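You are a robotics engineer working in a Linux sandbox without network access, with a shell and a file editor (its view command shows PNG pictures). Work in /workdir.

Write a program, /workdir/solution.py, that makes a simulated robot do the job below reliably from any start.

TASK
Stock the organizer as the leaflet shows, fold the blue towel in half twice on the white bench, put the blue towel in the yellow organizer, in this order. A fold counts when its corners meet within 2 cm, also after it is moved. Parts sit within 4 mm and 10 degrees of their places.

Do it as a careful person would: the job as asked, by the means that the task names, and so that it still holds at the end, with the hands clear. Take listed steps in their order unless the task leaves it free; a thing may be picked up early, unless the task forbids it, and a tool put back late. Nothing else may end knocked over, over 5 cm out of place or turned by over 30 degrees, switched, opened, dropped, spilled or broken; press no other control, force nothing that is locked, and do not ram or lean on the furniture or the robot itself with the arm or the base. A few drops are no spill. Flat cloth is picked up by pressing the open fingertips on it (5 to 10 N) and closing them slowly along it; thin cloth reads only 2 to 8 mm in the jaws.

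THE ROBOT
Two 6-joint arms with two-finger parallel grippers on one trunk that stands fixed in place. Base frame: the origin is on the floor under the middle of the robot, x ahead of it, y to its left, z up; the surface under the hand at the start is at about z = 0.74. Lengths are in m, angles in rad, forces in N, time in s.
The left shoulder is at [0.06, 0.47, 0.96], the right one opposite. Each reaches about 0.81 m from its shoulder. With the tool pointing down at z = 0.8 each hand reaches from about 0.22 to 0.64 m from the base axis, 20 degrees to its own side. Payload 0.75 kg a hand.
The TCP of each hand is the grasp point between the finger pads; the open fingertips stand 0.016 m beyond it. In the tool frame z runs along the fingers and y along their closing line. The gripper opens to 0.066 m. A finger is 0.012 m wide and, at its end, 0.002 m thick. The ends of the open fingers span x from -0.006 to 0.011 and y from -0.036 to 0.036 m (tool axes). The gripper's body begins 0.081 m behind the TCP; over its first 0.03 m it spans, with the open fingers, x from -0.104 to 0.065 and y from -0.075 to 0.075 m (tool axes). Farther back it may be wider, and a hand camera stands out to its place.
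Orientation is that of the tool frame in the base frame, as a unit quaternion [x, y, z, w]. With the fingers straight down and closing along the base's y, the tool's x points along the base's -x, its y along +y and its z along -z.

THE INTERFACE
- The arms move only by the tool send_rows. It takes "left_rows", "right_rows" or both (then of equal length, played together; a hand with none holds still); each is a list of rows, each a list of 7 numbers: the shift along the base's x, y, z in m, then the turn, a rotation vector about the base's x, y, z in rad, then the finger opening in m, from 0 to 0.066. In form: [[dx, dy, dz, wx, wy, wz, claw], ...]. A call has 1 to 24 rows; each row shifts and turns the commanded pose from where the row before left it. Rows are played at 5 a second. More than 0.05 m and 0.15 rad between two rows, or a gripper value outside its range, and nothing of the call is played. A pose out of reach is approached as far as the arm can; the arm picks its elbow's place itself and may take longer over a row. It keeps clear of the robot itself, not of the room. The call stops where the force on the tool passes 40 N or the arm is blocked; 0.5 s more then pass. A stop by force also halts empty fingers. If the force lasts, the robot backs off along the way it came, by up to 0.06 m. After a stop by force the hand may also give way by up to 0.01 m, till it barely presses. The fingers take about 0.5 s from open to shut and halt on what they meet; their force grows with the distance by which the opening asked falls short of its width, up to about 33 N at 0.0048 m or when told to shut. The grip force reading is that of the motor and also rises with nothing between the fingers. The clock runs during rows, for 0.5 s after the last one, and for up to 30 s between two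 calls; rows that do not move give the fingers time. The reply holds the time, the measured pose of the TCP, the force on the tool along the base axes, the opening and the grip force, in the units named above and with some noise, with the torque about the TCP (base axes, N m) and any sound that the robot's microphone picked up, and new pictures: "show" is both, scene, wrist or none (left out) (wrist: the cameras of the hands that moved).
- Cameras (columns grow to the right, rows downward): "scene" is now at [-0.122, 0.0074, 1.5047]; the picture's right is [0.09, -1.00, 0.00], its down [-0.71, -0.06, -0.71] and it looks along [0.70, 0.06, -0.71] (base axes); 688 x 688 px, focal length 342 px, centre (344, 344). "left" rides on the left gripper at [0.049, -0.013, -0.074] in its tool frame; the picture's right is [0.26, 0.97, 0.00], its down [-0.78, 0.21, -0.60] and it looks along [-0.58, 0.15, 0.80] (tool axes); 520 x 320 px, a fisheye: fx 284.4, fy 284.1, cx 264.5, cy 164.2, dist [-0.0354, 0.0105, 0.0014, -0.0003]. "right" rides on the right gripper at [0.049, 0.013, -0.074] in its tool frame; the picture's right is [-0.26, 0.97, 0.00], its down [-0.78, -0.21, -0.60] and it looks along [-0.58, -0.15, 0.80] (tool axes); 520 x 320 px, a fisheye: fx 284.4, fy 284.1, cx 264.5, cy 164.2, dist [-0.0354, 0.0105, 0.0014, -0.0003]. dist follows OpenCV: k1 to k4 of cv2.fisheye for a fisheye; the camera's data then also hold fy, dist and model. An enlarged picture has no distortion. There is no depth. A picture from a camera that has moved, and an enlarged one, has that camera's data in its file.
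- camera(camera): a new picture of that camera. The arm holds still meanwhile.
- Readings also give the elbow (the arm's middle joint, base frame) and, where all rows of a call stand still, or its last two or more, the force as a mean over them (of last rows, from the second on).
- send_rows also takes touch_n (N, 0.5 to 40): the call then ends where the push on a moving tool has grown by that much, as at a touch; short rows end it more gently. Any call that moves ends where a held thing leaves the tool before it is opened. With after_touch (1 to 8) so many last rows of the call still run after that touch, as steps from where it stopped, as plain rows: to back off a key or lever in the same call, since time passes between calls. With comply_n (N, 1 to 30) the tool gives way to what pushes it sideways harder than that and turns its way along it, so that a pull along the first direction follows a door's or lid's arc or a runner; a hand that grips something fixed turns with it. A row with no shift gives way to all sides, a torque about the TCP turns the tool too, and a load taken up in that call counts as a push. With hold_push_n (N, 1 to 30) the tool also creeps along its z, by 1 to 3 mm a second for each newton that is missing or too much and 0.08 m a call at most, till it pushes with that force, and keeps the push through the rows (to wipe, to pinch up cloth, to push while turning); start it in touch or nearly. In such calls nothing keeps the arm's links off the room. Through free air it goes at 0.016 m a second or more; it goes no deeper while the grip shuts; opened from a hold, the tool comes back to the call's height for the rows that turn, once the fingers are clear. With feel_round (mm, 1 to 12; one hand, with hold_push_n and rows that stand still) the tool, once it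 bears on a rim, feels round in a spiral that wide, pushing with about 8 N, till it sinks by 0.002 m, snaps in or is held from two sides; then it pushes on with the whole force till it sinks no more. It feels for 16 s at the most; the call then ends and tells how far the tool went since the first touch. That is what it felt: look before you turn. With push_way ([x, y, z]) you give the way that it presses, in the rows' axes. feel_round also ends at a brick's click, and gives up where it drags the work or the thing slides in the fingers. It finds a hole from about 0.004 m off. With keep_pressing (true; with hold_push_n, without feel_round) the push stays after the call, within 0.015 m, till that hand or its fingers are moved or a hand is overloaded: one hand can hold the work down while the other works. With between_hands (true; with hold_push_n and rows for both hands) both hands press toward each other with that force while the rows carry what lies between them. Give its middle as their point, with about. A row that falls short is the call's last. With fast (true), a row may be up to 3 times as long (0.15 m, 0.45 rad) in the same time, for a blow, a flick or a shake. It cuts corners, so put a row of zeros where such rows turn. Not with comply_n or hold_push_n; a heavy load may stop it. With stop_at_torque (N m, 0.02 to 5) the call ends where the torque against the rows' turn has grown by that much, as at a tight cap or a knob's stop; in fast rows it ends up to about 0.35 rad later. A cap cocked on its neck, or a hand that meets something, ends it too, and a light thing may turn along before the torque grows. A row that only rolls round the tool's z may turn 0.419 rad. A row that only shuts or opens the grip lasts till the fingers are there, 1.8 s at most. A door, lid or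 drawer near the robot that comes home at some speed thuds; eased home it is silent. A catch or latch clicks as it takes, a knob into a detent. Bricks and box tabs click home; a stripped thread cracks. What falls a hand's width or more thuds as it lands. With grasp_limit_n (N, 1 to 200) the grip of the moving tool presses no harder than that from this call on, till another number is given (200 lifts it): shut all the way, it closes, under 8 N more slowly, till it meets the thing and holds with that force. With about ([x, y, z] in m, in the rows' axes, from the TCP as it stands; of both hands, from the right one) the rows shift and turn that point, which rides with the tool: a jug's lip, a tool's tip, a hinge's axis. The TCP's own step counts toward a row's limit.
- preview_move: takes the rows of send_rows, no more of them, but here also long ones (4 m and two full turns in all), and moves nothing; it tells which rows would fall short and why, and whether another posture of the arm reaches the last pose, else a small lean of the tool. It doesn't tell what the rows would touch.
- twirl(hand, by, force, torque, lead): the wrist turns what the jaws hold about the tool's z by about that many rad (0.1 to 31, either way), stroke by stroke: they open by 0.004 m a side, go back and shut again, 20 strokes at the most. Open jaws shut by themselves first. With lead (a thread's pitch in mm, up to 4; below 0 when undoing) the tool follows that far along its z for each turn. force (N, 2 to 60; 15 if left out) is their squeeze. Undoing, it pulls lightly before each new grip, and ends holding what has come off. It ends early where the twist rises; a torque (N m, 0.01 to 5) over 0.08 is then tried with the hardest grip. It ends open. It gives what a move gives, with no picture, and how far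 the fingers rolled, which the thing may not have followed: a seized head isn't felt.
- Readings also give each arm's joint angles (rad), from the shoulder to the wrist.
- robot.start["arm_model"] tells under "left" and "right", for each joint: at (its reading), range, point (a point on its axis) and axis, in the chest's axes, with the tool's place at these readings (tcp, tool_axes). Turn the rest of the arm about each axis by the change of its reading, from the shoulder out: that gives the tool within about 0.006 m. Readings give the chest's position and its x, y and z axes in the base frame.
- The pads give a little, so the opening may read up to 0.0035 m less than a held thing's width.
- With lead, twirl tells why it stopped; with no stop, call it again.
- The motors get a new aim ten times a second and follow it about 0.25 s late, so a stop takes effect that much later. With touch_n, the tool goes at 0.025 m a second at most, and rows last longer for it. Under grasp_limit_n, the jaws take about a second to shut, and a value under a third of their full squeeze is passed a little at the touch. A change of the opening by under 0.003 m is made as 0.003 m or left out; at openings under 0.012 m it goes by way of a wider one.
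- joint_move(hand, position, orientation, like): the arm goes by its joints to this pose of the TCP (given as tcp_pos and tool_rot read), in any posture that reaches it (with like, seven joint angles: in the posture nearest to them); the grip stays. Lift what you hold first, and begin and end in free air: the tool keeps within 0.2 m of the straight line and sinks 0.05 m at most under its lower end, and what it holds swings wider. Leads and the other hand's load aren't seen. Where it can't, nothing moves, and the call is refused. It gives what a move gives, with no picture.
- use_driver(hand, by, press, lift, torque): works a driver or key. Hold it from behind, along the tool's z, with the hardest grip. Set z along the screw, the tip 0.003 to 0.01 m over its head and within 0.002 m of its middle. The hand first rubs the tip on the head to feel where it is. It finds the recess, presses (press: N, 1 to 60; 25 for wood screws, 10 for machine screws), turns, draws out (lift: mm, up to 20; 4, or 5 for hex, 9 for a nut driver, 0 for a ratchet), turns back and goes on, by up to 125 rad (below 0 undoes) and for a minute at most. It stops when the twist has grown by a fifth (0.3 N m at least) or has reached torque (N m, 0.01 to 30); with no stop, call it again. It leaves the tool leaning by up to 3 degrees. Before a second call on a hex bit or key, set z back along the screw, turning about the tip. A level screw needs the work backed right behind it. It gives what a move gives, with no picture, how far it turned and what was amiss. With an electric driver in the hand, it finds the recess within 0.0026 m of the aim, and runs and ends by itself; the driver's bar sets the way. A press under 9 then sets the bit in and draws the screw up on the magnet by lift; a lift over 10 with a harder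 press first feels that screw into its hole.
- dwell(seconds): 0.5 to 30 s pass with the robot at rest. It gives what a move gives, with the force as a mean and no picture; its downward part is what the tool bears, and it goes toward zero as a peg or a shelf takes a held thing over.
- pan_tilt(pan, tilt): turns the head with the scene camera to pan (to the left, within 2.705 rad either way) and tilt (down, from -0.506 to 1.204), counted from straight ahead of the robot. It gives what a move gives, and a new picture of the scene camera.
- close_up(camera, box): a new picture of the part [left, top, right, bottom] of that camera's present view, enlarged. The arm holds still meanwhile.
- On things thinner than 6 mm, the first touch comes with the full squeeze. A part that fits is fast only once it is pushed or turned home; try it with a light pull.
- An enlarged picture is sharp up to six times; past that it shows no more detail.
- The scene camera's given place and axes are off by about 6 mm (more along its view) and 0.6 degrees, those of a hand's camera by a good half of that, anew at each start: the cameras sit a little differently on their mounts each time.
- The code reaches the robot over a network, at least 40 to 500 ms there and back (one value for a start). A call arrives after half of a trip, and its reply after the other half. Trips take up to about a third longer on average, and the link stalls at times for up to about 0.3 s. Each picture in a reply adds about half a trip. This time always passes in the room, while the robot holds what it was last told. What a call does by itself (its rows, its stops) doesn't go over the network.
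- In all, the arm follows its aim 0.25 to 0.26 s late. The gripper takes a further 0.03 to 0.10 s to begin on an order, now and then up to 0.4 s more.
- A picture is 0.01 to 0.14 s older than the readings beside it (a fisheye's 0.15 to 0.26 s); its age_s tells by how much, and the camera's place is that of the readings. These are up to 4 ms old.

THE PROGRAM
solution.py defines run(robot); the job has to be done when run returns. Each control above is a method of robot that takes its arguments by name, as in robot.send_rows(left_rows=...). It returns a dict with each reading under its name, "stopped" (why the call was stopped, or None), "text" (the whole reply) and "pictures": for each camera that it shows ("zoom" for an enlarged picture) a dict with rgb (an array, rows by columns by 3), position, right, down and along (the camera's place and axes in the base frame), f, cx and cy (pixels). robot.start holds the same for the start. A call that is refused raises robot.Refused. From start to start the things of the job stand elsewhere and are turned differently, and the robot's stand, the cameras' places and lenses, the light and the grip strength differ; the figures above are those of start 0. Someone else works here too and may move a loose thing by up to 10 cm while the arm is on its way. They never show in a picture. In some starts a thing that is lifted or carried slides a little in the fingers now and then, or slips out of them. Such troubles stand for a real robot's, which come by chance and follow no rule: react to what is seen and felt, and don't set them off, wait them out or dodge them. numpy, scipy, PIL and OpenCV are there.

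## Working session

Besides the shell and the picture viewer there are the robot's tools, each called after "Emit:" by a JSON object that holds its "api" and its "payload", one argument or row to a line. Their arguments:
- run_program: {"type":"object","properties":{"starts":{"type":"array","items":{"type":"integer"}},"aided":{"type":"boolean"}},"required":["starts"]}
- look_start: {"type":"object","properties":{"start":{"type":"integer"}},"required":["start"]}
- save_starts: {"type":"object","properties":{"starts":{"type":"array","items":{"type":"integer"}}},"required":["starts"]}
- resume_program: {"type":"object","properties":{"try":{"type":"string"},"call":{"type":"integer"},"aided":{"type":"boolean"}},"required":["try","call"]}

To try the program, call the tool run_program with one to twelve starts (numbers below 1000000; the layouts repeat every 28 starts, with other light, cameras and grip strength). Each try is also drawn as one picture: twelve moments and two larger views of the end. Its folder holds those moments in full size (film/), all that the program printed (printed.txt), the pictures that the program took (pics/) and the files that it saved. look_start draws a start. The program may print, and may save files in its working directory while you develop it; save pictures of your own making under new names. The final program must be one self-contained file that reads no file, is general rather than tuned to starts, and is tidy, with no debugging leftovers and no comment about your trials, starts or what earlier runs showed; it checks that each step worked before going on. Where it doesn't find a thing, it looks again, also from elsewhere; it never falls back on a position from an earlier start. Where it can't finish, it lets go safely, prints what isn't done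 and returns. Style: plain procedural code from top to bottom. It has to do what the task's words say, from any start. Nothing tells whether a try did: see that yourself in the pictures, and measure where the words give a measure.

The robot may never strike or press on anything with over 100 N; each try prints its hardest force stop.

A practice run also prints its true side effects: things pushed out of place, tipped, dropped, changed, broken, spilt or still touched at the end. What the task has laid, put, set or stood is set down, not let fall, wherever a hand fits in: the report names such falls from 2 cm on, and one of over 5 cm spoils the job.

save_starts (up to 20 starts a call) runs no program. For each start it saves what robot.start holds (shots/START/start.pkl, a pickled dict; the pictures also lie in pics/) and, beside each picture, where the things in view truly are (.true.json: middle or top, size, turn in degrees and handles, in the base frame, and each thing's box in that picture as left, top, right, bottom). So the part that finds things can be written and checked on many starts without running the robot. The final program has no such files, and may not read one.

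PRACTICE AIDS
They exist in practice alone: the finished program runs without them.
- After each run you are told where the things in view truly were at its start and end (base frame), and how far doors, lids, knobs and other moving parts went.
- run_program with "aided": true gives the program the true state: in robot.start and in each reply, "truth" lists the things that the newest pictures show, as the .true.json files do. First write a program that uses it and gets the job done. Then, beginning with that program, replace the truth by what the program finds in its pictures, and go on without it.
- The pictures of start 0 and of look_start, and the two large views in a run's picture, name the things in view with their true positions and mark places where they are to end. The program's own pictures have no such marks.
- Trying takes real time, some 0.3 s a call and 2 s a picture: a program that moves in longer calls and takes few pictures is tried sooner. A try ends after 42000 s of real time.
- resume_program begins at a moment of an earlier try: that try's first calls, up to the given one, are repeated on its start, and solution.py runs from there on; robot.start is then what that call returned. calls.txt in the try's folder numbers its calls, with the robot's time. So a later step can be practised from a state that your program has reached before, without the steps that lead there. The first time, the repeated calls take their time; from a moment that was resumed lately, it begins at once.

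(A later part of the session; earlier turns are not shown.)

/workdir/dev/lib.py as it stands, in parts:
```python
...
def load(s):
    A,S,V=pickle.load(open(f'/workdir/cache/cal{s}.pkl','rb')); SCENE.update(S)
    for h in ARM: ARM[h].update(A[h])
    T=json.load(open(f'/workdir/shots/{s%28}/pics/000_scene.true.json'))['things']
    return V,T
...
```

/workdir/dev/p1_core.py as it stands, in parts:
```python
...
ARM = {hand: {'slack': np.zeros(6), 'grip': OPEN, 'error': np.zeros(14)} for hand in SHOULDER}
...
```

```bash
cd /workdir; cat dev/p2_see.py; cat dev/e7.py
```

```text
# ---------------------------------------------------------------- the things on the bench

FLOOR, BLOCK, WALL = 0.744, 0.764, 0.77      # heights of the organizer
HALF_ORGANIZER = np.array([0.165, 0.128])    # its x runs from the labels to the tray
KINDS = {'brass': {'radius': 0.0106, 'bore': 0.0077, 'row': -0.130, 'hole': 0.01185},
         'black': {'radius': 0.0132, 'bore': 0.0103, 'row': -0.077, 'hole': 0.0145}}

# As the leaflet has it: brass in the front row, then black in the back row, each from 1.5 in at the left to 4 in.
NIPPLES = [dict(KINDS[kind], kind=kind, name=f'{1.5 + size / 2:g} in {kind} nipple', length=0.0254 * (1.5 + size / 2),
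                place=np.array([KINDS[kind]['row'], 0.1 - 0.04 * size]), state='lost', middle=None, axis=UP)
           for kind in KINDS for size in range(6)]
ORGANIZER, LEAFLET, TOP, WHITE = {}, {}, {}, {}


def on_organizer(local, z, pose=None):
    """Points given in the organizer's axes, for one pose (x, y, yaw) of it or many."""
    x, y, yaw = np.moveaxis(np.asarray(ORGANIZER['pose'] if pose is None else pose), -1, 0).reshape(
        (3,) + np.shape(pose)[:-1] + (1,) * (np.ndim(local) - 1))
    a, b = np.moveaxis(np.asarray(local), -1, 0)
    return np.stack(np.broadcast_arrays(x + a * np.cos(yaw) - b * np.sin(yaw), y + a * np.sin(yaw) + b * np.cos(yaw), z), -1)


def in_organizer(points):
    return (points[..., :2] - ORGANIZER['pose'][:2]) @ rot_z(ORGANIZER['pose'][2])[:2, :2]


def organizer_gap(points):
    outside = np.abs(in_organizer(points)) - HALF_ORGANIZER
    return norm(np.maximum(outside, 0)) + np.minimum(outside.max(-1), 0)


def ground(points):
    """The height of what a thing would rest on at these points."""
    return np.where(organizer_gap(points) > 0, BENCH, np.where(in_organizer(points)[..., 0] < -0.055, BLOCK, FLOOR))


def seat_of(nipple):
    return on_organizer(nipple['place'], FLOOR + nipple['length'] / 2)


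# ---------------------------------------------------------------- reading pictures

def ramp(values, zero, one):
    return np.clip((values - zero) / (one - zero), 0, 1)


def white_of(cameras):
    colours = np.vstack([camera['rgb'][::4, ::4].reshape(-1, 3) for camera in cameras]) + 1.0
    colours = colours[np.ptp(colours, axis=1) < 0.3 * colours.max(1)]
    return np.median(colours[colours.mean(1) > 0.5 * np.percentile(colours.mean(1), 90)], 0).astype(np.float32)


def read_view(camera, source, hidden=None):
    """Adds the picture's colours relative to the bench's, and how pale, yellow, dark and grey each pixel is."""
    colour = cv2.GaussianBlur(camera['rgb'].astype(np.float32), (0, 0), 0.8) / WHITE[source]
    light = colour.mean(2)
    warmth = (colour[..., 0] - colour[..., 2]) / (colour[..., 0] + colour[..., 2] + 0.1)
    yellow = ramp(warmth, 0.14, 0.3)
    dark = ramp(light, 0.38 - 0.03 * yellow, 0.28 - 0.06 * yellow)
    pale = ramp(light, 0.55, 0.68) * (1 - yellow) * ramp(warmth, -0.15, -0.08)
    classes = np.dstack([pale, yellow * (1 - dark), dark, np.maximum(1 - pale - dark - yellow * (1 - dark), 0)])
    seen = np.ones_like(light) if hidden is None else 1 - hidden.astype(np.float32)
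    return dict(camera, colour=np.dstack([colour, seen]), classes=classes * seen[..., None])


# Cross sections of a finger: z, its least and most x, and its least and most y counted from the pad.
FINGER = np.array([(0.016, -0.004, 0.008, 0.0, 0.003), (-0.034, -0.024, 0.022, 0.006, 0.02), (-0.081, -0.026, 0.026, 0.008, 0.028)])


def finger_points(opening, side):
    return np.array([(x, side * (opening / 2 + y), z) for z in np.linspace(0.016, -0.081, 17)
                     for x0, x1, y0, y1 in [[np.interp(-z, -FINGER[:, 0], FINGER[:, k]) for k in range(1, 5)]]
                     for x in np.linspace(x0, x1, 4) for y in (y0, y1)])


def read_hand_view(camera, hand, pose, opening):
    hidden = np.zeros(camera['rgb'].shape[:2], np.uint8)
    for side in (-1, 1):
        points = finger_points(opening, side)
        pixels = project(camera, pose[0] + points[points[:, 2] > -0.05] @ pose[1].T)
        cv2.fillConvexPoly(hidden, cv2.convexHull(pixels.round().astype(np.int32)), 1)
    return read_view(camera, hand, cv2.dilate(hidden, np.ones((5, 5))))


def hand_look(robot, hand):
    return read_hand_view(hand_view(robot, hand), hand, tcp(hand), ARM[hand]['width'])


def scene_look(robot, middle, half):
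    return read_view(scene_zoom(robot, at(middle, BENCH + 0.02), half), 'scene')


def climb(score, start, steps, rounds=4):
    """Goes uphill on a function that scores many parameter rows at once, with ever shorter steps."""
    moves = np.array(np.meshgrid(*[[0, -1, 1]] * len(start))).reshape(len(start), -1).T
    best, steps = np.array(start, float), np.array(steps, float)
    for _ in range(rounds):
        for _ in range(8):
            scores = score(best + moves * steps)
            best = best + moves[np.argmax(scores)] * steps
            if np.argmax(scores) == 0:
                break
        steps = steps / 2
    return best, scores.max()


def edge_strength(view, points, outward):
    """The change in colour across contours, and whether both of their sides are in sight."""
    inside, outside = (sample(view, points + way * outward, view['colour']) for way in (-1, 1))
    return (outside - inside)[..., :3], np.minimum(inside[..., 3], outside[..., 3]) > 0.99


# ---------------------------------------------------------------- finding the bench, the organizer and the leaflet

def find_bench(views):
    """Finds the near, left and right edges of the bench's top, each as a point and the way inward from it."""
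    grid = level_grid((0.55, 0.1), 0.9, 0.004)[115:-170]
    pale = np.max([sample(view, grid, view['classes'])[..., 0] for view in views], axis=0) > 0.5
    _, labels, stats, _ = cv2.connectedComponentsWithStats(cv2.morphologyEx(pale.astype(np.uint8), cv2.MORPH_OPEN, np.ones((5, 5))))
    points = grid[np.isin(labels, 1 + np.flatnonzero(stats[1:, 4] > 2000)), :2]
    yaw = min(np.radians(np.arange(-10, 10.1, 0.25)),
              key=lambda yaw: np.mean(points @ heading(yaw)) - np.percentile(points @ heading(yaw), 0.3))
    TOP['inward'] = np.array([heading(yaw), heading(yaw + np.pi / 2), heading(yaw - np.pi / 2)])
    TOP['edges'] = np.percentile(points @ TOP['inward'].T, 0.1, axis=0)


def bench_margin(points):
    return (points[..., :2] @ TOP['inward'].T - TOP['edges']).min(-1)


def organizer_pattern(local):
    holes = np.min([norm(local - nipple['place']) - nipple['hole'] for nipple in NIPPLES], axis=0)
    outside = (np.abs(local) - HALF_ORGANIZER).max(-1)
    return np.select([holes < 0, outside < 0, outside < 0.024], [-3.0, 1.0, -1.5], 0.0).astype(np.float32)


def organizer_likeness(view, points):
    classes, colour = sample(view, points, view['classes']), sample(view, points, view['colour'])
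    return classes[..., 1] * (2 * ramp(colour[..., 0], 0.75, 0.95) - 1) - classes[..., 0]


def fit_holes(view, pose, step):
    """Lays the holes' rims on their edges in a picture. Returns the organizer's pose and the rims' contrast."""
    ways = heading(np.linspace(0, 2 * np.pi, 24, endpoint=False)).T
    rims = np.vstack([nipple['place'] + nipple['hole'] * ways for nipple in NIPPLES])
    outward = on_organizer(0.0008 * np.tile(ways, (len(NIPPLES), 1)), 0, (0, 0, pose[2]))

    def poses(rows):
        yaw = pose[2] + rows[:, 2]
        return np.column_stack([pose[:2] + rows[:, :2] + 0.1 * (heading(yaw).T - heading(pose[2])), yaw])

    def score(rows):
        change, seen = edge_strength(view, on_organizer(rims, BLOCK, poses(rows)), outward)
        return (np.clip(change[..., 0], -0.2, 0.7) * seen).sum(1) / max(seen[0].sum(), 40)

    best, contrast = climb(score, np.zeros(3), [step, step, 8 * step], 5)
    return poses(best[None])[0], contrast


def find_organizer(view):
    grid = level_grid((0.5, 0.0), 0.46, 0.004, BLOCK)
    likeness, best = organizer_likeness(view, grid), (0, None)
    patch = level_grid((0.002, 0.002), 0.236, 0.004)[..., :2]
    for yaw in np.radians(np.arange(-180, 180, 3)):
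        pattern = organizer_pattern(patch @ rot_z(yaw)[:2, :2])
        _, score, _, (column, row) = cv2.minMaxLoc(cv2.matchTemplate(likeness, pattern, cv2.TM_CCORR))
        if score / np.abs(pattern).sum() > best[0]:
            best = score / np.abs(pattern).sum(), np.r_[grid[row, column, :2] - patch[0, 0], yaw]
    if best[0] < 0.4:
        return False
    pose, contrast = max((fit_holes(view, best[1] + [x, y, 0], 0.0015) for x in (-0.003, 0.003) for y in (-0.003, 0.003)),
                         key=lambda fit: fit[1])
    if contrast > 0.15:
        ORGANIZER['pose'] = pose
    return contrast > 0.15


def find_leaflet(views):
    """Finds the shadow under the leaflet's lower edge."""
    best = (0,)
    for yaw in np.radians(np.arange(-24, 24.1, 0.5)):
        grid = (level_grid((0, 0), 0.45, 0.002)[110:-110] - BENCH * UP) @ rot_z(yaw).T + [0.72, -0.08, BENCH]
        light = np.max([sample(view, grid, view['colour'])[..., 2] for view in views], axis=0)
        step = np.clip(light[2:] - light[:-2], -0.15, 0.15) * (light[2:] > 0.6) * (light[:-2] > 0.3)
        along = cv2.blur(step, (210, 1), borderType=cv2.BORDER_CONSTANT)
        _, score, _, (column, row) = cv2.minMaxLoc(along - 0.25 * np.maximum(grid[1:-1, :, 0] - 0.7, 0))
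        best = max(best, (score, *grid[row, column, :2], yaw))
    if best[0] > 0.05:
        LEAFLET['pose'] = np.array(best[1:])
    return best[0] > 0.05


# ---------------------------------------------------------------- finding nipples

def without(view, nipples):
    """The view with these nipples blanked out."""
    seen = np.ones(view['rgb'].shape[:2], np.uint8)
    for nipple in nipples:
        if nipple['state'] != 'lost':
            ends = [ring(way * nipple['length'] / 2, nipple['radius'] + 0.0012, range(0, 360, 20)) for way in (-1, 0, 1)]
            frame = nipple_axes(view['pos'], nipple['middle'], nipple['axis'])[0]
            pixels = np.clip(project(view, nipple['middle'] + np.vstack(ends) @ frame), -2000, 3000)
            cv2.fillConvexPoly(seen, cv2.convexHull(pixels.round().astype(np.int32)), 0)
    return dict(view, colour=view['colour'] * seen[..., None], classes=view['classes'] * seen[..., None])


def nipple_axes(eye, middles, axes):
    """Each nipple's axis toward the end that faces the eye, the way across it to the eye, and the way to its side."""
    toward = unit(eye - middles)
    facing = (toward * axes).sum(-1, keepdims=True)
    axes = axes * np.where(facing < 0, -1, 1)
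    front = unit(toward - np.abs(facing) * axes)
    return np.stack([axes, front, np.cross(axes, front)], -2), np.abs(facing)


def ring(along, radius, degrees):
    return [(along, radius * np.cos(angle), radius * np.sin(angle)) for angle in np.radians(degrees)]


def nipple_pattern(nipple):
    """Points on and round a nipple, how each counts when pale, yellow, dark or grey, and if it is on the end face."""
    half, radius, brass = nipple['length'] / 2, nipple['radius'], nipple['kind'] == 'brass'
    body = (-1, 1, -0.6, -0.6) if brass else (-1, -1, 1, -0.2)
    thread = body if brass else (-0.4, -1, -0.4, 1)
    round_it = (0.7, -0.5, 0, 0.5) if brass else (0.7, 0, -0.5, 0.2)
    parts = [(ring(half, 0.7 * nipple['bore'], range(0, 360, 45)) + ring(half, 0, [0, 0]), (-1, -0.6, 1, -0.6), 1),
             (ring(half, (radius + nipple['bore']) / 2, range(0, 360, 45)), (0, 1, -0.5, 0) if brass else (-1, -1, 1, 0.3), 1),
             (ring(half, radius + 0.002, range(90, 271, 30)), round_it, 1),
             (ring(-half - 0.001, radius + 0.002, range(-60, 61, 20)), round_it, 0)]
    for along in (0.003 - half, 0.011 - half, half - 0.011, half - 0.004):
        parts.append((ring(along, radius, (-45, 0, 45)), thread, 0))
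    for along in np.linspace(0.017 - half, half - 0.017, 4):
        parts.append((ring(along, radius, (-50, 0, 50)), body, 0))
    for along in np.linspace(0.003 - half, half - 0.003, 6):
        parts.append((ring(along, radius + 0.002, (-90, 90)), round_it, 0))
    return [np.array([part[k] if k else point for part in parts for point in part[0]]) for k in range(3)]


def nipple_scores(views, nipple, middles, axes):
    """How well the nipple fits the pictures in each of these poses, from -1 to about 0.8."""
    local, worth, on_end = nipple_pattern(nipple)
    parts, total, weight = np.column_stack([worth[:, 0] <= 0, worth[:, 0] > 0]).astype(float), 0, 0
    for view in views:
        frames, facing = nipple_axes(view['pos'], middles, axes)
        classes = sample(view, middles[:, None] + local @ frames, view['classes'])
        shown = np.where(on_end, ramp(facing, 0.1, 0.5), ramp(facing, 1, 0.85))
        total = total + (shown * (classes * worth).sum(2)) @ parts
        weight = weight + (shown * classes.sum(2)) @ parts
    return total / np.maximum(weight, [25, 12]) @ [0.7, 0.3]


def resting(nipple, rows):
    """The middles and axes for rows of x, y (standing) or x, y, heading (lying)."""
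    lying = rows.shape[1] == 3
    middles = np.column_stack([rows[:, :2], ground(rows) + (nipple['radius'] if lying else nipple['length'] / 2)])
    return middles, np.column_stack([heading(rows[:, 2]).T, 0 * rows[:, 2]]) if lying else UP + 0 * middles


def fit_resting(views, nipple, row, step=0.002):
    return climb(lambda rows: nipple_scores(views, nipple, *resting(nipple, rows)), row, [step, step, 0.08][:len(row)], 3)


def best_place(views, nipple, lying):
    """Where on the bench or in the tray the nipple fits the pictures best: a row for resting, and its score."""
    grid = level_grid((0.55, -0.15), 0.54, 0.004)[45:-45]
    grid[..., 2] = ground(grid)
    body = np.array((-1, 1, -0.3, -0.3) if nipple['kind'] == 'brass' else (-1, -1, 0.7, 0.7), np.float32)
    bore = np.array((-1, -0.3, 1, -0.3), np.float32)
    probes = [(nipple['radius'], body)] if lying else [(nipple['length'], bore), (0.6 * nipple['length'], body), (0.01, body)]
    votes = sum(sample(view, grid + height * UP, view['classes']) @ worth for view in views for height, worth in probes)
    votes = cv2.GaussianBlur(votes, (0, 0), 1) - cv2.blur(votes, (11, 11))
    peaks = (votes == cv2.dilate(votes, np.ones((3, 3)))) & (bench_margin(grid) > 0)
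    rows = grid[peaks][np.argsort(-votes[peaks])[:40], :2]
    rows = (rows[:, None] + level_grid((0, 0), 0.004, 0.004)[..., :2].reshape(-1, 2) + 0.002).reshape(-1, 2)
    if lying:
        rows = np.array([(*row, angle) for row in rows for angle in np.arange(0, np.pi, 0.2)])
    best = np.argsort(-nipple_scores(views, nipple, *resting(nipple, rows)))[:3]
    return max((fit_resting(views, nipple, row) for row in rows[best]), key=lambda fit: fit[1])


def find_nipples(views, lying=False):
    """Looks for the lost nipples, taking the best fit first and blanking it out for the others."""
    views, fits = [without(view, NIPPLES) for view in views], {}
    while True:
        lost = [nipple for nipple in NIPPLES if nipple['state'] == 'lost']
        for nipple in lost:
            row, score = fits.get(nipple['name'], (None, 1))
            if row is None or nipple_scores(views, nipple, *resting(nipple, row[None]))[0] < max(score - 0.05, 0.55):
                fits[nipple['name']] = best_place(views, nipple, lying)
        nipple = max(lost, key=lambda nipple: fits[nipple['name']][1], default=None)
        if nipple is None or fits[nipple['name']][1] < 0.4:
            return
        middles, axes = resting(nipple, fits[nipple['name']][0][None])
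        nipple.update(state='loose', middle=middles[0], axis=axes[0], score=fits[nipple['name']][1])
        views = [without(view, [nipple]) for view in views]


def nipple_edges(view, nipple, middles, axes):
    """How sharply a nipple's contours show in a picture, for each of these poses."""
    half, radius = nipple['length'] / 2, nipple['radius']
    rims = ring(half, radius - 0.0004, range(0, 360, 15)) + ring(half, nipple['bore'], range(0, 360, 15))
    sides = [point for along in np.linspace(0.002 - half, half - 0.004, 14) for point in ring(along, radius, (-84, 84))]
    local = np.array(rims + sides + ring(-half, radius - 0.0004, range(-60, 61, 15)))
    outward = unit(local * [0, 1, 1])
    outward[-9:, 0] = -1
    frames = nipple_axes(view['pos'], middles, axes)[0]
    change, seen = edge_strength(view, middles[:, None] + local @ frames, 0.0005 * outward @ frames)
    return (np.sqrt(np.minimum(norm(change), 0.6)) * seen).sum(1) / np.maximum(seen.sum(1), 30)

WIDE = [((0.36, 0.47, 0.93, 0.0, 0.0), (0.36, -0.36, 0.95, 0.0, 0.0)),
        ((0.52, 0.55, 0.92, 0.2, 0.0), (0.44, -0.16, 0.95, 0.8, 0.0)),
        ((0.66, 0.60, 0.92, 0.3, 0.5), (0.42, 0.03, 0.94, 0.9, 0.4)),
        ((0.76, 0.52, 0.90, 0.0, 0.7), (0.38, 0.12, 0.92, 1.5, 0.55)),
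        ((0.58, 0.58, 0.93, 1.0, 0.0), (0.36, -0.02, 0.96, -0.4, 0.0)),
        ((0.41, 0.60, 0.92, 1.2, 0.0), (0.32, -0.18, 0.94, 2.2, 0.0)),
        ((0.52, 0.38, 0.96, -0.2, -0.35), (0.50, -0.22, 0.95, 1.6, 0.0)),
        ((0.59, 0.42, 0.92, -0.8, 0.0), (0.64, -0.24, 0.95, 0.4, 0.35)),
        ((0.67, 0.36, 0.94, -0.15, 0.45), (0.70, -0.38, 0.95, 0.0, 0.6)),
        ((0.52, 0.25, 0.93, 0.8, 0.0), (0.57, -0.36, 0.95, -0.8, 0.0)),
        ((0.42, 0.12, 0.94, -0.8, 0.0), (0.50, -0.38, 0.97, 0.2, -0.35)),
        ((0.42, -0.03, 0.94, -0.9, 0.4), (0.45, -0.45, 0.95, -1.4, 0.0)),
        ((0.36, 0.05, 0.96, 0.4, 0.0), (0.36, -0.42, 0.95, -1.0, 0.0)),
        ((0.36, 0.30, 0.92, -1.8, 0.0), (0.38, -0.30, 0.95, 1.2, 0.0))]
def run(robot):
    note(robot.start); D = {'start': {k: v for k, v in robot.start.items() if k != 'pictures'}, 'views': {h: [] for h in ARM}, 'sys': []}
    follow(robot, {hand: line(hand, tcp(hand), parked(hand), 0.045) for hand in ARM})
    SCENE['picture'] = note(robot.pan_tilt(pan=0.08, tilt=0.85))['pictures']['scene']
    SCENE['bench'] = [scene_zoom(robot, np.array([0.55, y, BENCH]), 0.31) for y in (0.5, 0.05, -0.38)]
    for pair in WIDE:
        goals = {h: (np.array(p[:3]), tool(*p[3:])) for h, p in zip(ARM, pair)}
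        for h in ARM: assert reaches(h, *goals[h], 0.6), (h, pair)
        follow(robot, {hand: line(hand, tcp(hand), goals[hand], 0.045) for hand in ARM})
        r = send(robot, {hand: [ARM[hand]['read']] * 2 for hand in ARM}, {hand: [OPEN] for hand in ARM}, show='wrist')
        for h in ARM: D['views'][h].append((r['pictures'][h], ARM[h]['read']))
    D['scene'] = dict(SCENE)
    def rec(tag, r): D['sys'].append((tag, r['time'], {h: (C[h].copy(), inverse(h, *ARM[h]['read']), r[h + '_joint angles']) for h in ARM}))
    def step(dq, n, tag):
        cmds = {h: [forward(h, C[h] + dq * k / n) for k in range(n + 1)] for h in ARM}
        r = send(robot, cmds, {h: [OPEN] * n for h in ARM})
        for h in ARM: C[h] = C[h] + dq
        rec(tag, r)
    for x, tilt in ((0.40, 0.0), (0.56, 0.0), (0.68, 0.55)):
        goals = {h: (np.array([x, 0.45 * SIDE[h], 0.96]), tool(0, tilt)) for h in ARM}
        follow(robot, {hand: line(hand, tcp(hand), goals[hand], 0.045) for hand in ARM})
        C = {h: inverse(h, *ARM[h]['read']) for h in ARM}; rec('pose', note(robot.dwell(seconds=0.5)))
        for w in (1, -1):
            step(w * np.array([0.04, 0.06, 0.06, 0.04, 0.04, 0.04]), 4, 'long')
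            for t in (0.5, 1, 2, 4): rec('wait', note(robot.dwell(seconds=t)))
        for k in range(6): step(np.array([0.002, 0.005, 0.005, 0.002, 0.002, 0.002]), 1, 'small')
        for k in range(4): step(-np.array([0.002, 0.012, 0.012, 0.002, 0.002, 0.002]), 1, 'back')
    r = robot.send_rows(right_rows=[[0.04, 0, 0.01, 0, 0, 0, OPEN]] * 4); note(r); log(r['text'][:400]); rec('short', r)
    for t in (0.5, 2, 4): rec('wait', note(robot.dwell(seconds=t)))
    pickle.dump(D, open('data.pkl', 'wb'))
```

```bash
cd /workdir; cat dev/p3_stock.py; cat dev/x_dev.py; cat dev/b.sh; cat dev/lib.py; cat dev/v8.py; cat runs/020_start1/log.txt | cut -c1-400; ls runs/020_start1
```

```text
# ---------------------------------------------------------------- keeping the gripper clear of things

# The gripper's rail, cameras and motor as boxes in the tool's axes: middle and half size.
BODY = [((0, 0, -0.096), (0.03, 0.075, 0.015)), ((0.056, 0, -0.082), (0.011, 0.025, 0.011)),
        ((-0.07, 0, -0.12), (0.034, 0.025, 0.025)), ((0, 0, -0.16), (0.04, 0.035, 0.05))]
MAP = level_grid((0.55, 0.05), 0.8, 0.002)[200:-200]
MARGINS = {0.002: np.inf, 0.005: 3.0, 0.009: 1.0, 0.015: 0.3}    # what it costs to come closer to a thing


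def gripper_points(opening):
    parts = [finger_points(opening, side) for side in (-1, 1)]
    for middle, half in BODY:
        box = np.stack(np.meshgrid(*[np.linspace(-1, 1, int(size / 0.009) + 2) for size in half]), -1).reshape(-1, 3)
        parts.append(middle + box[(np.abs(box[:, 0]) == 1) | (box[:, 2] == 1)] * half)
    return np.vstack(parts)


def height_map(but=None):
    """How high things stand on the bench."""
    gap, local = organizer_gap(MAP), in_organizer(MAP)
    heights = np.where((-0.005 < gap) & (gap < 0) & (local[..., 0] > -0.058), WALL, ground(MAP))
    behind, aside = np.moveaxis((MAP[..., :2] - LEAFLET['pose'][:2]) @ rot_z(LEAFLET['pose'][2])[:2, :2], -1, 0)
    heights = np.maximum(heights, BENCH + np.clip(3 * behind + 0.015, 0, 0.29) * (np.abs(aside) < 0.218))
    heights = np.maximum(heights, BENCH + 0.05 * TOP['towel'])
    for nipple in NIPPLES:
        if nipple is not but and nipple['state'] in ('loose', 'seated'):
            end = nipple['length'] / 2 * nipple['axis']
            offset = MAP[..., :2] - nipple['middle'][:2]
            along = np.clip(offset @ end[:2] / max(end[:2] @ end[:2], 1e-9), -1, 1)
            top = nipple['middle'][2] + abs(end[2]) + nipple['radius'] * norm(nipple['axis'][:2])
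            heights = np.maximum(heights, top * (norm(offset - along[..., None] * end[:2]) < nipple['radius'] + 0.001))
    return heights.astype(np.float32)


def widened(heights, margin):
    return cv2.dilate(heights, cv2.getStructuringElement(cv2.MORPH_ELLIPSE, (2 * round(margin / 0.002) + 1,) * 2))


def height_at(heights, points):
    cells = np.clip(np.rint((points[..., :2] - MAP[0, 0, :2]) / 0.002).astype(int), 0, np.subtract(heights.shape, 1))
    return heights[cells[..., 0], cells[..., 1]]


def sunk(heights, points, positions, axes):
    """How deep the tool's points lie under a height map, for each pose."""
    placed = positions[..., None, :] + points @ np.swapaxes(axes, -1, -2)
    return (height_at(heights, placed) - placed[..., 2]).max(-1)


def travel(robot, hand, goal, heights, load=(), grip=None, descend=True):
    """Goes up, over what stands in the way, and down to a pose. A load is given as points in the tool's axes."""
    start = tcp(hand)
    points = np.vstack([gripper_points(ARM[hand]['width']), gripper_points(grip or 0), np.reshape(load, (-1, 3))])
    positions, axes = map(np.array, zip(start, *line(hand, start, goal, 0.04)))
    need = positions[:, 2] + sunk(widened(heights, 0.022), points, positions, axes) + 0.018
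    need = np.max([need, np.r_[need[1:], goal[0][2]], np.r_[start[0][2], need[:-1]]], axis=0)
    k = 0
    while k < len(need) - 1:
        ahead = k + 1 + np.argmax((need[k + 1:] - need[k]) / np.arange(1, len(need) - k))
        need[k:ahead + 1] = np.linspace(need[k], need[ahead], ahead - k + 1)
        k = ahead
    positions[:, 2] = need
    way = list(zip(positions, axes))
    path = (line(hand, start, way[0], 0.025) + way[:1]) * bool(need[0] > start[0][2] + 0.004) + way[1:]
    if descend and need[-1] > goal[0][2] + 0.004:
        path += way[-1:] + line(hand, way[-1], goal, 0.025)
    return follow(robot, {hand: path + path[-1:]}, grip)


def park(robot, hand, heights):
    if norm(tcp(hand)[0] - parked(hand)[0]) > 0.05:
        travel(robot, hand, parked(hand), heights)


def aim(robot, hand, point, target, within):
    """Brings a point of the tool over a target with the waist and the wrist, which have the least friction."""
    def place(q):
        position, axes = forward(hand, q)
        return (position + axes @ point)[:2]

    for _ in range(4):
        q = inverse(hand, *tcp(hand))
        miss = target[:2] - place(q)
        if norm(miss) < within:
            break
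        turns = np.eye(6)[[0, 4]]
        slopes = np.column_stack([place(q + 0.001 * turn) - place(q) for turn in turns]) / 0.001
        step = np.linalg.solve(slopes.T @ slopes + 0.0005 * np.eye(2), slopes.T @ miss)
        follow(robot, {hand: [forward(hand, q + np.clip(step, -0.04, 0.04) @ turns)]})


# ---------------------------------------------------------------- planning how to move a nipple

PADS = np.array([0.0015, 0, 0.008])    # the point of the tool that is put on a nipple's axis
GRIPS = [(tilt, depth) for tilt in (0, 0.15, 0.3, 0.42, 0.55, 0.68, 0.8, 0.95, -0.15, -0.3, -0.55, -0.8, -0.95)
         for depth in (0.009, 0.018, 0.032)]
UPRIGHT = rot_z(np.radians(np.arange(0, 360, 15)))


def opening_for(nipple):
    return 2 * nipple['radius'] + 0.013


def frames_of(nipple):
    """The turns that take an upright nipple to this one's pose and leave the fingers' closing line level."""
    if nipple['axis'][2] > 0.7:
        return UPRIGHT
    return np.array([rot_z(bearing(nipple['axis']) + end) @ rot_y(way * np.pi / 2) for end in (0, np.pi) for way in (-1, 1)])


def grasps(hand, nipple, middle, frames, layers):
    """For each grip, the cost and the pose of the best way to hold the nipple at this place."""
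    tilts, depths = np.array(GRIPS).T
    axes = frames @ (rot_y(-tilts) @ DOWN)[:, None]
    positions = middle + frames[..., 2] * (nipple['length'] / 2 - depths)[:, None, None] - axes @ PADS
    positions[..., 2] += 0.003 * (frames is not UPRIGHT)
    fine = reaches(hand, positions, axes) & reaches(hand, positions + 0.12 * UP, axes, REACH + 0.012)
    fine &= (depths < nipple['length'] / 2)[:, None]
    q = np.abs(inverse(hand, positions, axes))
    costs = np.where(fine, 0.3 * q[..., 3] + 0.1 * q[..., 5], np.inf)
    costs += (2 * tilts ** 2 + 0.3 * (tilts < 0) + np.select([depths < 0.01, depths > 0.02], [0.5, 0.2]))[:, None]
    points = gripper_points(opening_for(nipple))
    for margin, cost in MARGINS.items():
        left = np.isfinite(costs)
        costs[left] += np.where(sunk(layers[margin], points, positions[left], axes[left]) > -margin / 2, cost, 0)
    best = np.arange(len(GRIPS)), costs.argmin(1)
    return costs[best], list(zip(positions[best], axes[best]))


def carry_plan(hand, picks, puts, middle):
    grip = np.argmin(picks[0] + puts[0])
    return {'cost': (picks[0] + puts[0])[grip], 'hand': hand, 'pick': picks[1][grip], 'put': puts[1][grip], 'middle': middle}


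def plan_move(nipple, aside=False):
    """The best way to the nipple's hole: straight there, or first to a free spot where it can be gripped anew."""
    heights = height_map(nipple)
    layers = {margin: widened(heights, margin) for margin in MARGINS}
    picks = {hand: grasps(hand, nipple, nipple['middle'], frames_of(nipple), layers) for hand in ARM}
    seats = {hand: grasps(hand, nipple, seat_of(nipple) + 0.004 * UP, UPRIGHT, layers) for hand in ARM}
    best = min((carry_plan(hand, picks[hand], seats[hand], None) for hand in ARM), key=lambda plan: plan['cost'])
    if aside:
        best['cost'] = np.inf
    if best['cost'] > 4 and min(pick[0].min() for pick in picks.values()) < np.inf:
        spots = MAP[40:240:16, 120:540:16].reshape(-1, 3).copy()
        spots[:, 2] = ground(spots)
        free = height_at(widened(heights, 0.04), spots) < np.minimum(spots[:, 2], FLOOR) + 0.001
        free &= (bench_margin(spots) > 0.035) & (norm(spots[:, :2] - nipple['middle'][:2]) > 0.08 * aside)
        for middle in spots[free] + nipple['length'] / 2 * UP:
            there = {hand: grasps(hand, nipple, middle, UPRIGHT, layers) for hand in ARM}
            plan = min((carry_plan(hand, picks[hand], there[hand], middle) for hand in ARM), key=lambda plan: plan['cost'])
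            plan['cost'] += 2 + min(99, *((there[hand][0] + seats[hand][0]).min() for hand in ARM))
            plan['cost'] += 0.5 * norm(middle - nipple['middle'])
            best = min(best, plan, key=lambda plan: plan['cost'])
    return best


def next_move():
    """The nipple to move next and its plan: brass before black, and short before long unless that is hard."""
    todo = [nipple for nipple in NIPPLES if nipple['state'] == 'loose']
    row, options = [nipple for nipple in todo if nipple['kind'] == todo[0]['kind']], []
    for nipple in row:
        options.append((nipple, plan_move(nipple)))
        if options[-1][1]['cost'] < 8:
            break
    best = min(options, key=lambda option: option[1]['cost'])
    if best[1]['cost'] < 50:
        return best
    for nipple in sorted(todo, key=lambda other: norm(other['middle'][:2] - row[0]['middle'][:2]))[1:]:
        plan = plan_move(nipple, aside=True)
        if plan['cost'] < np.inf:
            return nipple, plan
    raise GiveUp(f"there is no way to grip the {row[0]['name']}")


# ---------------------------------------------------------------- keeping track of the things

def look_over_bench(robot, hand_views=()):
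    """Parks the arms, finds the organizer and the leaflet anew, and looks for the nipples that aren't where they were."""
    views = [scene_look(robot, middle, half) for middle, half in (((0.55, 0.03), 0.31), ((0.66, -0.36), 0.26), ((0.38, -0.42), 0.26))]
    if not find_organizer(without(views[0], [nipple for nipple in NIPPLES if nipple['state'] == 'seated'])):
        raise GiveUp('the organizer is not to be seen')
    if not find_leaflet(views[:2]):
        raise GiveUp('the leaflet is not to be seen')
    TOP['towel'] = is_blue(sample(views[0], MAP + 0.02 * UP)) & (bench_margin(MAP) > 0.03)
    find_nipples(views + list(hand_views))


def held_outline(nipple, held):
    """The lower end of a held nipple as points in the tool's axes."""
    frame = nipple_axes(np.array([0.05, 0, -0.074]), *held)[0]
    return held[0] + np.vstack([ring(way * nipple['length'] / 2, nipple['radius'], range(0, 360, 45)) for way in (-1, 0, 1)]) @ frame


def upright_over(nipple, held, axes, middle):
    """The tool's pose, near these axes, that has the held nipple upright with its middle there."""
    axis = axes @ held[1]
    axes = rot(unit(np.cross(axis, UP)) * np.arccos(min(axis[2], 1))) @ axes
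    return middle - axes @ held[0], axes


# ---------------------------------------------------------------- stocking the organizer

def take(robot, nipple, plan):
    """Looks at the nipple from close by and grips it. Returns its middle and axis in the tool's axes."""
    hand, (position, axes), opening = plan['hand'], plan['pick'], opening_for(nipple)
    heights = height_map()
    clear = widened(heights, 0.012)
    back = next((back for back in np.arange(0.045, 0.2, 0.01)
                 if sunk(clear, gripper_points(OPEN), position - back * axes[:, 2], axes) < -0.016), 0.2)
    travel(robot, hand, (position - back * axes[:, 2], axes), heights, grip=OPEN)
    view = without(hand_look(robot, hand), [other for other in NIPPLES if other is not nipple])
    row, score = fit_resting([view], nipple, nipple['middle'][:2])
    row2, sharp = climb(lambda rows: nipple_edges(view, nipple, *resting(nipple, rows)), row, [0.0006, 0.0006], 3)
    log('  look', 'score %.2f sharp %.2f' % (score, sharp), mm(row - nipple['middle'][:2], 1), mm(row2 - row, 1), 'back', mm(back)); keep('look', hand, view, nipple)
    if score < 0.4:
        nipple['state'] = 'lost'
        return None
    middle = resting(nipple, row2[None])[0][0]
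    position, nipple['middle'] = position + middle - nipple['middle'], middle
    hold_still(robot, hand, [opening])
    travel(robot, hand, (position + 0.022 * UP, axes), height_map(nipple))
    log('    above', mm(tcp(hand)[0] - position, 1))
    aim(robot, hand, PADS, position + axes @ PADS, 0.0012)
    move(robot, hand, position, axes, 0.012)
    log('    down', mm(tcp(hand)[0] - position, 1))
    aim(robot, hand, PADS, position + axes @ PADS, 0.0012)
    hold_still(robot, hand, [0, 0])
    position, axes = tcp(hand)
    log('    shut w', ARM[hand]['width'], mm((middle - position) @ axes, 1), (nipple['axis'] @ axes).round(3))
    if abs(ARM[hand]['width'] + 0.001 - 2 * nipple['radius']) > 0.003:
        hold_still(robot, hand, [opening])
        nipple['state'] = 'lost'
        return None
    nipple['state'] = 'held'
    keep('shut', hand, hand_look(robot, hand), nipple)
    return (middle - position) @ axes * [1, 0, 1], unit(nipple['axis'] @ axes * [1, 0, 1])


def put(robot, nipple, plan, held):
    hand, heights, to_hole = plan['hand'], height_map(), plan['middle'] is None
    foot = held[0] - nipple['length'] / 2 * held[1]

    def goal(above):
        return upright_over(nipple, held, plan['put'][1], (seat_of(nipple) if to_hole else plan['middle']) + above * UP)

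    def miss():
        p, a = tcp(hand); return mm(p + a @ foot - ((seat_of(nipple) if to_hole else plan['middle']) - nipple['length'] / 2 * UP), 1)

    travel(robot, hand, goal(0.04), heights, held_outline(nipple, held))
    log('    over', miss(), 'w', ARM[hand]['width'])
    view = hand_look(robot, hand); keep('over', hand, view, nipple, held)
    if ARM[hand]['width'] < 0.01:
        nipple['state'] = 'lost'
        return
    if to_hole:
        position, axes = tcp(hand)
        nipple.update(middle=position + axes @ held[0], axis=axes @ held[1])
        before = seat_of(nipple)
        pose, contrast = fit_holes(without(view, NIPPLES), ORGANIZER['pose'], 0.0015)
        if contrast > 0.15:
            ORGANIZER['pose'] = pose
        log('    holes %.2f' % contrast, mm(seat_of(nipple) - before, 1))
        for attempt in range(3):
            move(robot, hand, *goal(0.026), 0.008)
            log('    rim', miss())
            aim(robot, hand, foot, seat_of(nipple), 0.0005)
            log('    aimed', miss()); keep('rim', hand, hand_look(robot, hand), nipple, held)
            position, axes = tcp(hand)
            move(robot, hand, position + (BLOCK - 0.008 - (position + axes @ foot)[2]) * UP, axes, 0.005)
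            position, axes = tcp(hand)
            log('    in', miss(), ARM[hand]['force'])
            if (position + axes @ foot)[2] < BLOCK - 0.004:
                break
            keep('stuck', hand, hand_look(robot, hand), nipple, held)
        move(robot, hand, position + (FLOOR + 0.004 - (position + axes @ foot)[2]) * UP, axes, 0.005)
    else:
        move(robot, hand, *goal(0.008), 0.012)
        log('    near', miss())
        position, axes = tcp(hand)
        move(robot, hand, position + (goal(-0.001)[0][2] - position[2]) * UP, axes, 0.004)
    log('    end', miss(), ARM[hand]['force']); keep('end', hand, hand_look(robot, hand), nipple, held)
    hold_still(robot, hand, [opening_for(nipple)])
    nipple.update(state='seated' if to_hole else 'loose', middle=seat_of(nipple) if to_hole else plan['middle'], axis=UP)
    move(robot, hand, tcp(hand)[0] + 0.045 * UP, tcp(hand)[1], 0.02)
    keep('left', hand, hand_look(robot, hand), nipple)

import pickle, os, time, json
LOG=[]; TRUTH={}
_note=note
def note(reply):
    if reply.get('truth'):
        for t in reply['truth']:
            if 'nipple' not in t['name'] and 'centre' in t: TRUTH[t['name']]=t
        TRUTH['all']=reply['truth']
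    if 'time' in reply: TRUTH['time']=reply['time']
    return _note(reply)
def log(*a):
    with open('log.txt','a') as f: print('%.0f'%TRUTH.get('time',0),*a,file=f)
np.set_printoptions(precision=4,suppress=True,linewidth=200)
def start_no(): return int(os.getcwd().split('start')[-1].split('_')[0])
def cached_calibrate(robot):
    note(robot.start); fn='/workdir/cache/cal%d.pkl'%start_no()
    if os.path.exists(fn):
        follow(robot, {hand: line(hand, tcp(hand), parked(hand), 0.045) for hand in ARM})
        pic = note(robot.pan_tilt(pan=0.08, tilt=0.85))['pictures']['scene']
        A,S,V=pickle.load(open(fn,'rb')); SCENE.update(S); SCENE['picture']=pic
        for h in ARM: ARM[h]['error']=A[h]['error']; ARM[h]['fingers']=A[h]['fingers']
        return V
    t0=time.time(); V=calibrate(robot); log('cal',time.time()-t0,[len(V[h]) for h in V],SCENE['error'],[ARM[h]['error'] for h in ARM])
    pickle.dump((ARM,SCENE,V),open(fn,'wb')); pickle.dump(TRUTH,open(fn.replace('cal','truth'),'wb'))
    follow(robot, {hand: line(hand, tcp(hand), (tcp(hand)[0]+[0,0,0.1],tool(0)), 0.045) for hand in ARM})
    follow(robot, {hand: line(hand, tcp(hand), parked(hand), 0.045) for hand in ARM})
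    return V
def corners(): return np.array(TRUTH['blue towel']['own_corners'])

_send=send
def send(robot,commands,grips,**o):
    r=_send(robot,commands,grips,**o)
    if r['stopped']: log('  STOP',r['stopped'][:90])
    return r
SHOT=[0]
def snap(cam,tag,arrows=(),mid=(0.54,0.48),half=0.34):
    g=level_grid(mid,half,0.001,0.743); im=sample(cam,g)[::-1,::-1,::-1].copy()
    px=lambda q:(int((mid[1]+half-q[1])*1e3),int((mid[0]+half-q[0])*1e3))
    for k,p in enumerate(corners()):
        u=px(on_level(cam['pos'],unit(p-cam['pos']),0.743))
        cv2.circle(im,u,3,(0,0,255),1); cv2.putText(im,'%d:%d'%(k,round((p[2]-0.74)*1e3)),(u[0]+5,u[1]),0,0.7,(0,0,255),2)
    for a,b in arrows: cv2.arrowedLine(im,px(a),px(b),(0,160,0),2,tipLength=0.08)
    cv2.putText(im,'s%d.%d %s %.2f'%(start_no(),SHOT[0],tag,TRUTH['blue towel']['lies_open']),(5,36),0,1.2,(0,100,0),3)
    cv2.imwrite('top%02d.png'%SHOT[0],im); pickle.dump((cam,TRUTH['blue towel']),open('top%02d.pkl'%SHOT[0],'wb')); SHOT[0]+=1
    log('TOP',SHOT[0]-1,tag,TRUTH['blue towel']['lies_open'],corners().ravel())
def truth_box():
    o=TRUTH['yellow organizer']; a=np.radians(o['yaw']+90)
    return {'middle':np.array(o['centre'][:2]),'yaw':a}
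KEPT=[0]
def keep(tag,hand,view,nipple,held=None):
    cam={k:v for k,v in view.items() if k not in('colour','classes')}
    pickle.dump(dict(tag=tag,hand=hand,cam=cam,pose=tcp(hand),width=ARM[hand]['width'],k=NIPPLES.index(nipple) if False else [n is nipple for n in NIPPLES].index(True),held=held,nipples=[dict(n) for n in NIPPLES],org=ORGANIZER['pose'],white=dict(WHITE),truth=TRUTH.get('all')),open('k%03d_%s.pkl'%(KEPT[0],tag),'wb')); KEPT[0]+=1
#!/bin/bash
# b.sh expfile : build solution.py from the parts + dev helpers + experiment
cd /workdir; cat dev/p[0-8]_*.py dev/x_*.py dev/$1 > solution.py
import sys,pickle,glob,json
exec(open('/workdir/dev/p1_core.py').read()); exec(open('/workdir/dev/p2_see.py').read()); exec(open('/workdir/dev/p3_stock.py').read())
np.set_printoptions(precision=4,suppress=True,linewidth=200)
def load(s):
    A,S,V=pickle.load(open(f'/workdir/cache/cal{s}.pkl','rb')); SCENE.update(S)
    for h in ARM: ARM[h].update(A[h])
    T=json.load(open(f'/workdir/shots/{s%28}/pics/000_scene.true.json'))['things']
    return V,T
def sheet(ims,cols,fn='/workdir/view/a.png'):
    h=max(i.shape[0] for i in ims); w=max(i.shape[1] for i in ims)
    ims=[cv2.copyMakeBorder(np.ascontiguousarray(i),0,h-i.shape[0],0,w-i.shape[1],0) for i in ims]; ims+=[ims[0]*0]*(-len(ims)%cols)
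    cv2.imwrite(fn,np.vstack([np.hstack(ims[i:i+cols]) for i in range(0,len(ims),cols)])[...,::-1])
exec(open('/workdir/dev/kv.py').read())
from scipy.optimize import least_squares
ways=heading(np.linspace(0,2*np.pi,32,endpoint=False)).T
def edges(view,pts,out):
    t=np.arange(-0.003,0.00301,0.0001); P=pts[:,None]+t[:,None]*out[:,None]; c=sample(view,P,view['colour']); g=c[:,8:,0]-c[:,:-8,0]
    ok=(c[...,3].min(1)>0.99)&(g.max(1)>0.05); w=np.maximum(g-0.6*g.max(1,keepdims=True),0); o=(w*t[4:-4]).sum(1)/np.maximum(w.sum(1),1e-9)
    return o,ok
for run in sys.argv[1:]:
  R=[]
  for fn in sorted(glob.glob(f'runs/{run}/k*_rim.pkl')+glob.glob(f'runs/{run}/k*_over.pkl')):
    K=kload(fn); n=K['n']; p,A=K['pose']; n.update(middle=p+A@K['held'][0],axis=A@K['held'][1]); v=without(K['view'],NIPPLES)
    if organizer_gap(n['middle'])>0: continue
    pose,c=fit_holes(v,K['org'],0.001); seat=on_organizer(n['place'],BLOCK,pose)
    def model(x):
        P=on_organizer(np.vstack([m['place']+(m['hole']+x[6])*ways for m in NIPPLES]),BLOCK,pose); return seat+x[:3]+(P-seat)@rot(x[3:6]).T
    out=on_organizer(np.tile(ways,(12,1)),0,(0,0,pose[2])); x=np.zeros(7)
    for it in range(3):
        P=model(x); o,ok=edges(v,P,out); E=P+o[:,None]*out; ray=unit(E-v['pos']); tang=np.cross(UP,out); nrm=unit(np.cross(tang,ray))
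        if ok.sum()<40: break
        f=lambda x:np.r_[(((model(x)-E)*nrm).sum(1))[ok]/0.0002,x/[.003,.003,.003,.004,.004,.02,.001]]
        x=least_squares(f,x,loss='soft_l1',x_scale=0.001).x
    else:
        R.append(np.r_[x*1e3,ok.sum(),np.std(f(x))*0.2,(seat+x[:3]-on_organizer(n['place'],BLOCK,K['org']))[:2]*1e3])
        if len(sys.argv)==2: print(fn[-13:],K['hand'][0],R[-1].round(1))
  print(run,np.median(R,0).round(2),np.std(R,0).round(2))
175 time: 175.4
left_tcp_pos: [0.6841, 0.4524, 0.9704]
left_tool_rot: [0.003, 0.959, 0.005, 0.285]
left_wrist_force: [10.2, 0.0, -3.1]
left_moment: [-0.05, 0.17, -0.01]
left_grip_width: 0.0661
left_gripper_force: 0.0
left_joint angles: [0.037, 0.595, 0.0, 1.1, -0.038, 0.871, 0.047]
left_elbow: [0.277, 0.462, 1.1749]
right_tcp_pos: [0.745, -0.451, 1.0125]
right_tool_rot: [0.001, 0.95, 0.004, 0.312]
rig
calls.txt
data.pkl
film
film.png
log.txt
pics
printed.txt
solution.py
```

```bash
cd /workdir; cat > dev/an6.py <<'E'
exec(open('/workdir/dev/lib.py').read())
s=sys.argv[1]
D=pickle.load(open(f'/workdir/runs/020_start{s}/data.pkl','rb'))
np.set_printoptions(precision=0,suppress=True,linewidth=200)
prev=None
for tag,t,d in D['sys']:
    out=f'{tag:6s}{t:6.1f} '
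    for h in ARM:
        C,q,j=d[h]; 
        out+=' | '+' '.join('%5.0f'%v for v in (C-q)*1e3)
    print(out)
E
python3 dev/an6.py 0; grep -n -i "stop" runs/020_start1/calls.txt | head; head -5 runs/020_start1/calls.txt | cut -c1-300
```

```text
pose    71.0  |    -1    -1     1     0    -1     1 |     0     1     1     0     0     0
long    72.6  |    -5     2    13    -2     2     6 |    -5    38    17     9    -5   -10
wait    73.9  |    -8     1    10    -0     2     3 |    -6    40    13     9    -5   -12
wait    75.7  |    -8     0     9    -0     1     3 |    -6    39    12     8    -6   -12
wait    78.4  |    -8     1     7    -2     1     4 |    -7    37    12     8    -5   -10
wait    83.2  |    -8    -1     7    -2    -1     4 |    -9    37    10    10    -5   -12
long    84.8  |    -5   -34    -3    -7    -5     6 |    -4    -5     7     1   -18   -10
wait    86.1  |    -4   -33    -1    -7    -7     9 |    -2    -2    10    -1   -17   -10
wait    87.8  |    -4   -33    -0    -8    -4     9 |    -1    -1    12    -1   -16    -9
wait    90.6  |    -3   -31     2    -8    -6     9 |    -1     0    12    -0   -14    -7
wait    95.4  |    -4   -29     3    -6    -3     6 |    -2     2    13     0   -14   -12
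small   96.5  |    -5   -24     8    -2    -0     4 |    -1     7    18     2   -10    -9
small   97.5  |    -4   -19     7    -4     2     7 |    -1    13    18     4    -7    -9
small   98.4  |    -4   -13     9    -2     4     9 |    -4    18    18     5    -7   -10
small   99.4  |    -4    -8     9     0     5     7 |    -5    23    17     6    -8    -9
small  100.4  |    -4    -4    12    -3    -1     9 |    -4    27    20     4    -7   -10
small  101.4  |    -8    -1    14    -1     0     3 |    -2    32    16     5    -5    -7
back   102.4  |    -8   -14     4    -5    -7     3 |    -4    21     4     3    -7   -10
back   103.4  |    -8   -26    -2    -5    -7     5 |    -7     9     6     2   -11   -13
back   104.4  |    -7   -35    -0    -8    -8     8 |    -6    -1     2     1   -10   -13
back   105.4  |    -8   -33    -3    -6    -6     5 |    -7    -4     5     6   -11   -14
pose   108.3  |     2    -4     8    -2    -2     2 |     1    -6     7    -0    -1     1
long   109.9  |     2    -2    22     8    -3     3 |    13    -2    19    -4    -2    19
wait   111.2  |     1    -1    17     8    -0     2 |    11    -3    17    -3    -3    18
wait   113.0  |     1    -4    19     8    -4     2 |    11    -4    16    -3    -4    17
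wait   115.8  |     1    -4    16     8    -3     2 |    11    -4    15    -3    -4    17
wait   120.5  |     1    -6    16     6    -5     4 |    11    -7    16    -5    -6    18
long   122.1  |    -1   -41    -1    -4    -6    -1 |     8   -47     8    -8   -15     9
wait   123.4  |    -1   -40     3    -2    -7    -1 |     7   -47    13    -4   -16     8
wait   125.2  |    -1   -39     3    -2    -5    -1 |     8   -45    14    -6   -15     9
wait   127.9  |    -0   -37     4    -2    -3    -0 |     8   -44    15    -6   -13     9
wait   132.7  |    -0   -37    11    -3    -8    -2 |     9   -44    21    -6   -16    10
small  133.7  |     0   -29    12     3    -3    -0 |    11   -36    21    -4    -9    12
small  134.7  |     1   -24    17     4    -6     1 |    10   -31    28    -2   -10    11
small  135.6  |    -0   -19    23     6    -8     2 |    11   -26    32    -6   -10    12
small  136.6  |    -0   -13    24     8    -9     2 |    10   -22    33    -4   -13    11
small  137.6  |     2    -8    19     0    -9     5 |    11   -17    32    -3   -12    13
small  138.6  |    -0    -4    22     2    -9     3 |    10   -12    34    -1   -12    14
back   139.6  |    -2   -16    10     2   -10     1 |     7   -25    27    -3   -15    11
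back   140.5  |    -2   -28     7    -2    -7    -3 |     5   -37    39    -4   -22     8
back   141.5  |    -2   -40     6     4    -9    -1 |     8   -48    38    -7   -24    12
back   142.7  |    -3   -46    16     3   -11    -3 |     5   -59    29    -3   -17     8
pose   145.8  |     1    -1    -1    -2     5     4 |     0    -3     0    -0     3     0
long   147.5  |     3    -0    -3     3    10     2 |     1     3    -1     7    15     0
wait   148.7  |     3     0    -5     3    12     2 |     1     2    -2     5    11    -0
wait   150.5  |     2    -1    -3     3     9     1 |     1     2    -1     5     9    -1
wait   153.3  |     2    -2    -3     4     9    -2 |     1    -0     0     5     7    -1
wait   158.1  |     1    -2    -6     4     9    -2 |     0    -1    -1     4     7     1
long   159.6  |    -2   -49    -7    -4     5     0 |    -1   -46    -7    -3     5    -2
wait   160.9  |    -1   -47    -6    -5     6     1 |    -0   -45    -6    -6     7    -1
wait   162.7  |    -1   -47    -2    -6     3     4 |    -1   -45    -1    -3     3    -2
wait   165.5  |    -1   -46     0    -5     3     2 |     1   -44     1    -6     3     1
wait   170.2  |    -1   -42    -2    -3     7     1 |     0   -41     2    -3     5    -1
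small  171.2  |     2   -36     3    -8     9     5 |     2   -36     6     2     5    -1
small  172.2  |     2   -31     4     0     9     2 |     2   -28     2     3    11    -2
small  173.2  |     4   -25     4    -5    12     5 |     2   -25     5     3    12     1
small  174.2  |     4   -20     5    -3    13     5 |     3   -19    -1     0    12     2
small  175.2  |     3   -14    -4    -1    14     2 |     2   -15    -1     4     9     0
small  176.2  |     4   -10    -1    -7    11     6 |     2    -9    -7     3    15    -3
back   177.1  |     2   -22    -7    -6     6    -1 |    -1   -21    -7     9     7    -7
back   178.3  |     0   -35   -15    -0     7     1 |    -2   -31   -17     2    10    -8
back   179.3  |     0   -38   -24    -5    12     2 |    -3   -46     3     3     1    -8
back   180.3  |    -2   -41   -17    -3    11    -0 |    -3   -43    -9     7     8   -13
short  181.7  |    -1   -41   -11    -5     6     3 |     0  -421   825     1  -385     4
wait   183.0  |    -1   -40   -10    -1     7    -1 |     1  -421   821     2  -384     2
wait   185.8  |    -1   -38   -10    -2     9    -0 |     1  -416   808     1  -378     2
wait   190.5  |    -0   -35   -11    -2    10     0 |     1  -419   810     1  -381     2
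1 3.7 s send_rows
2 5.0 s pan_tilt
3 5.3 s close_up
4 5.6 s close_up
5 6.0 s close_up
```

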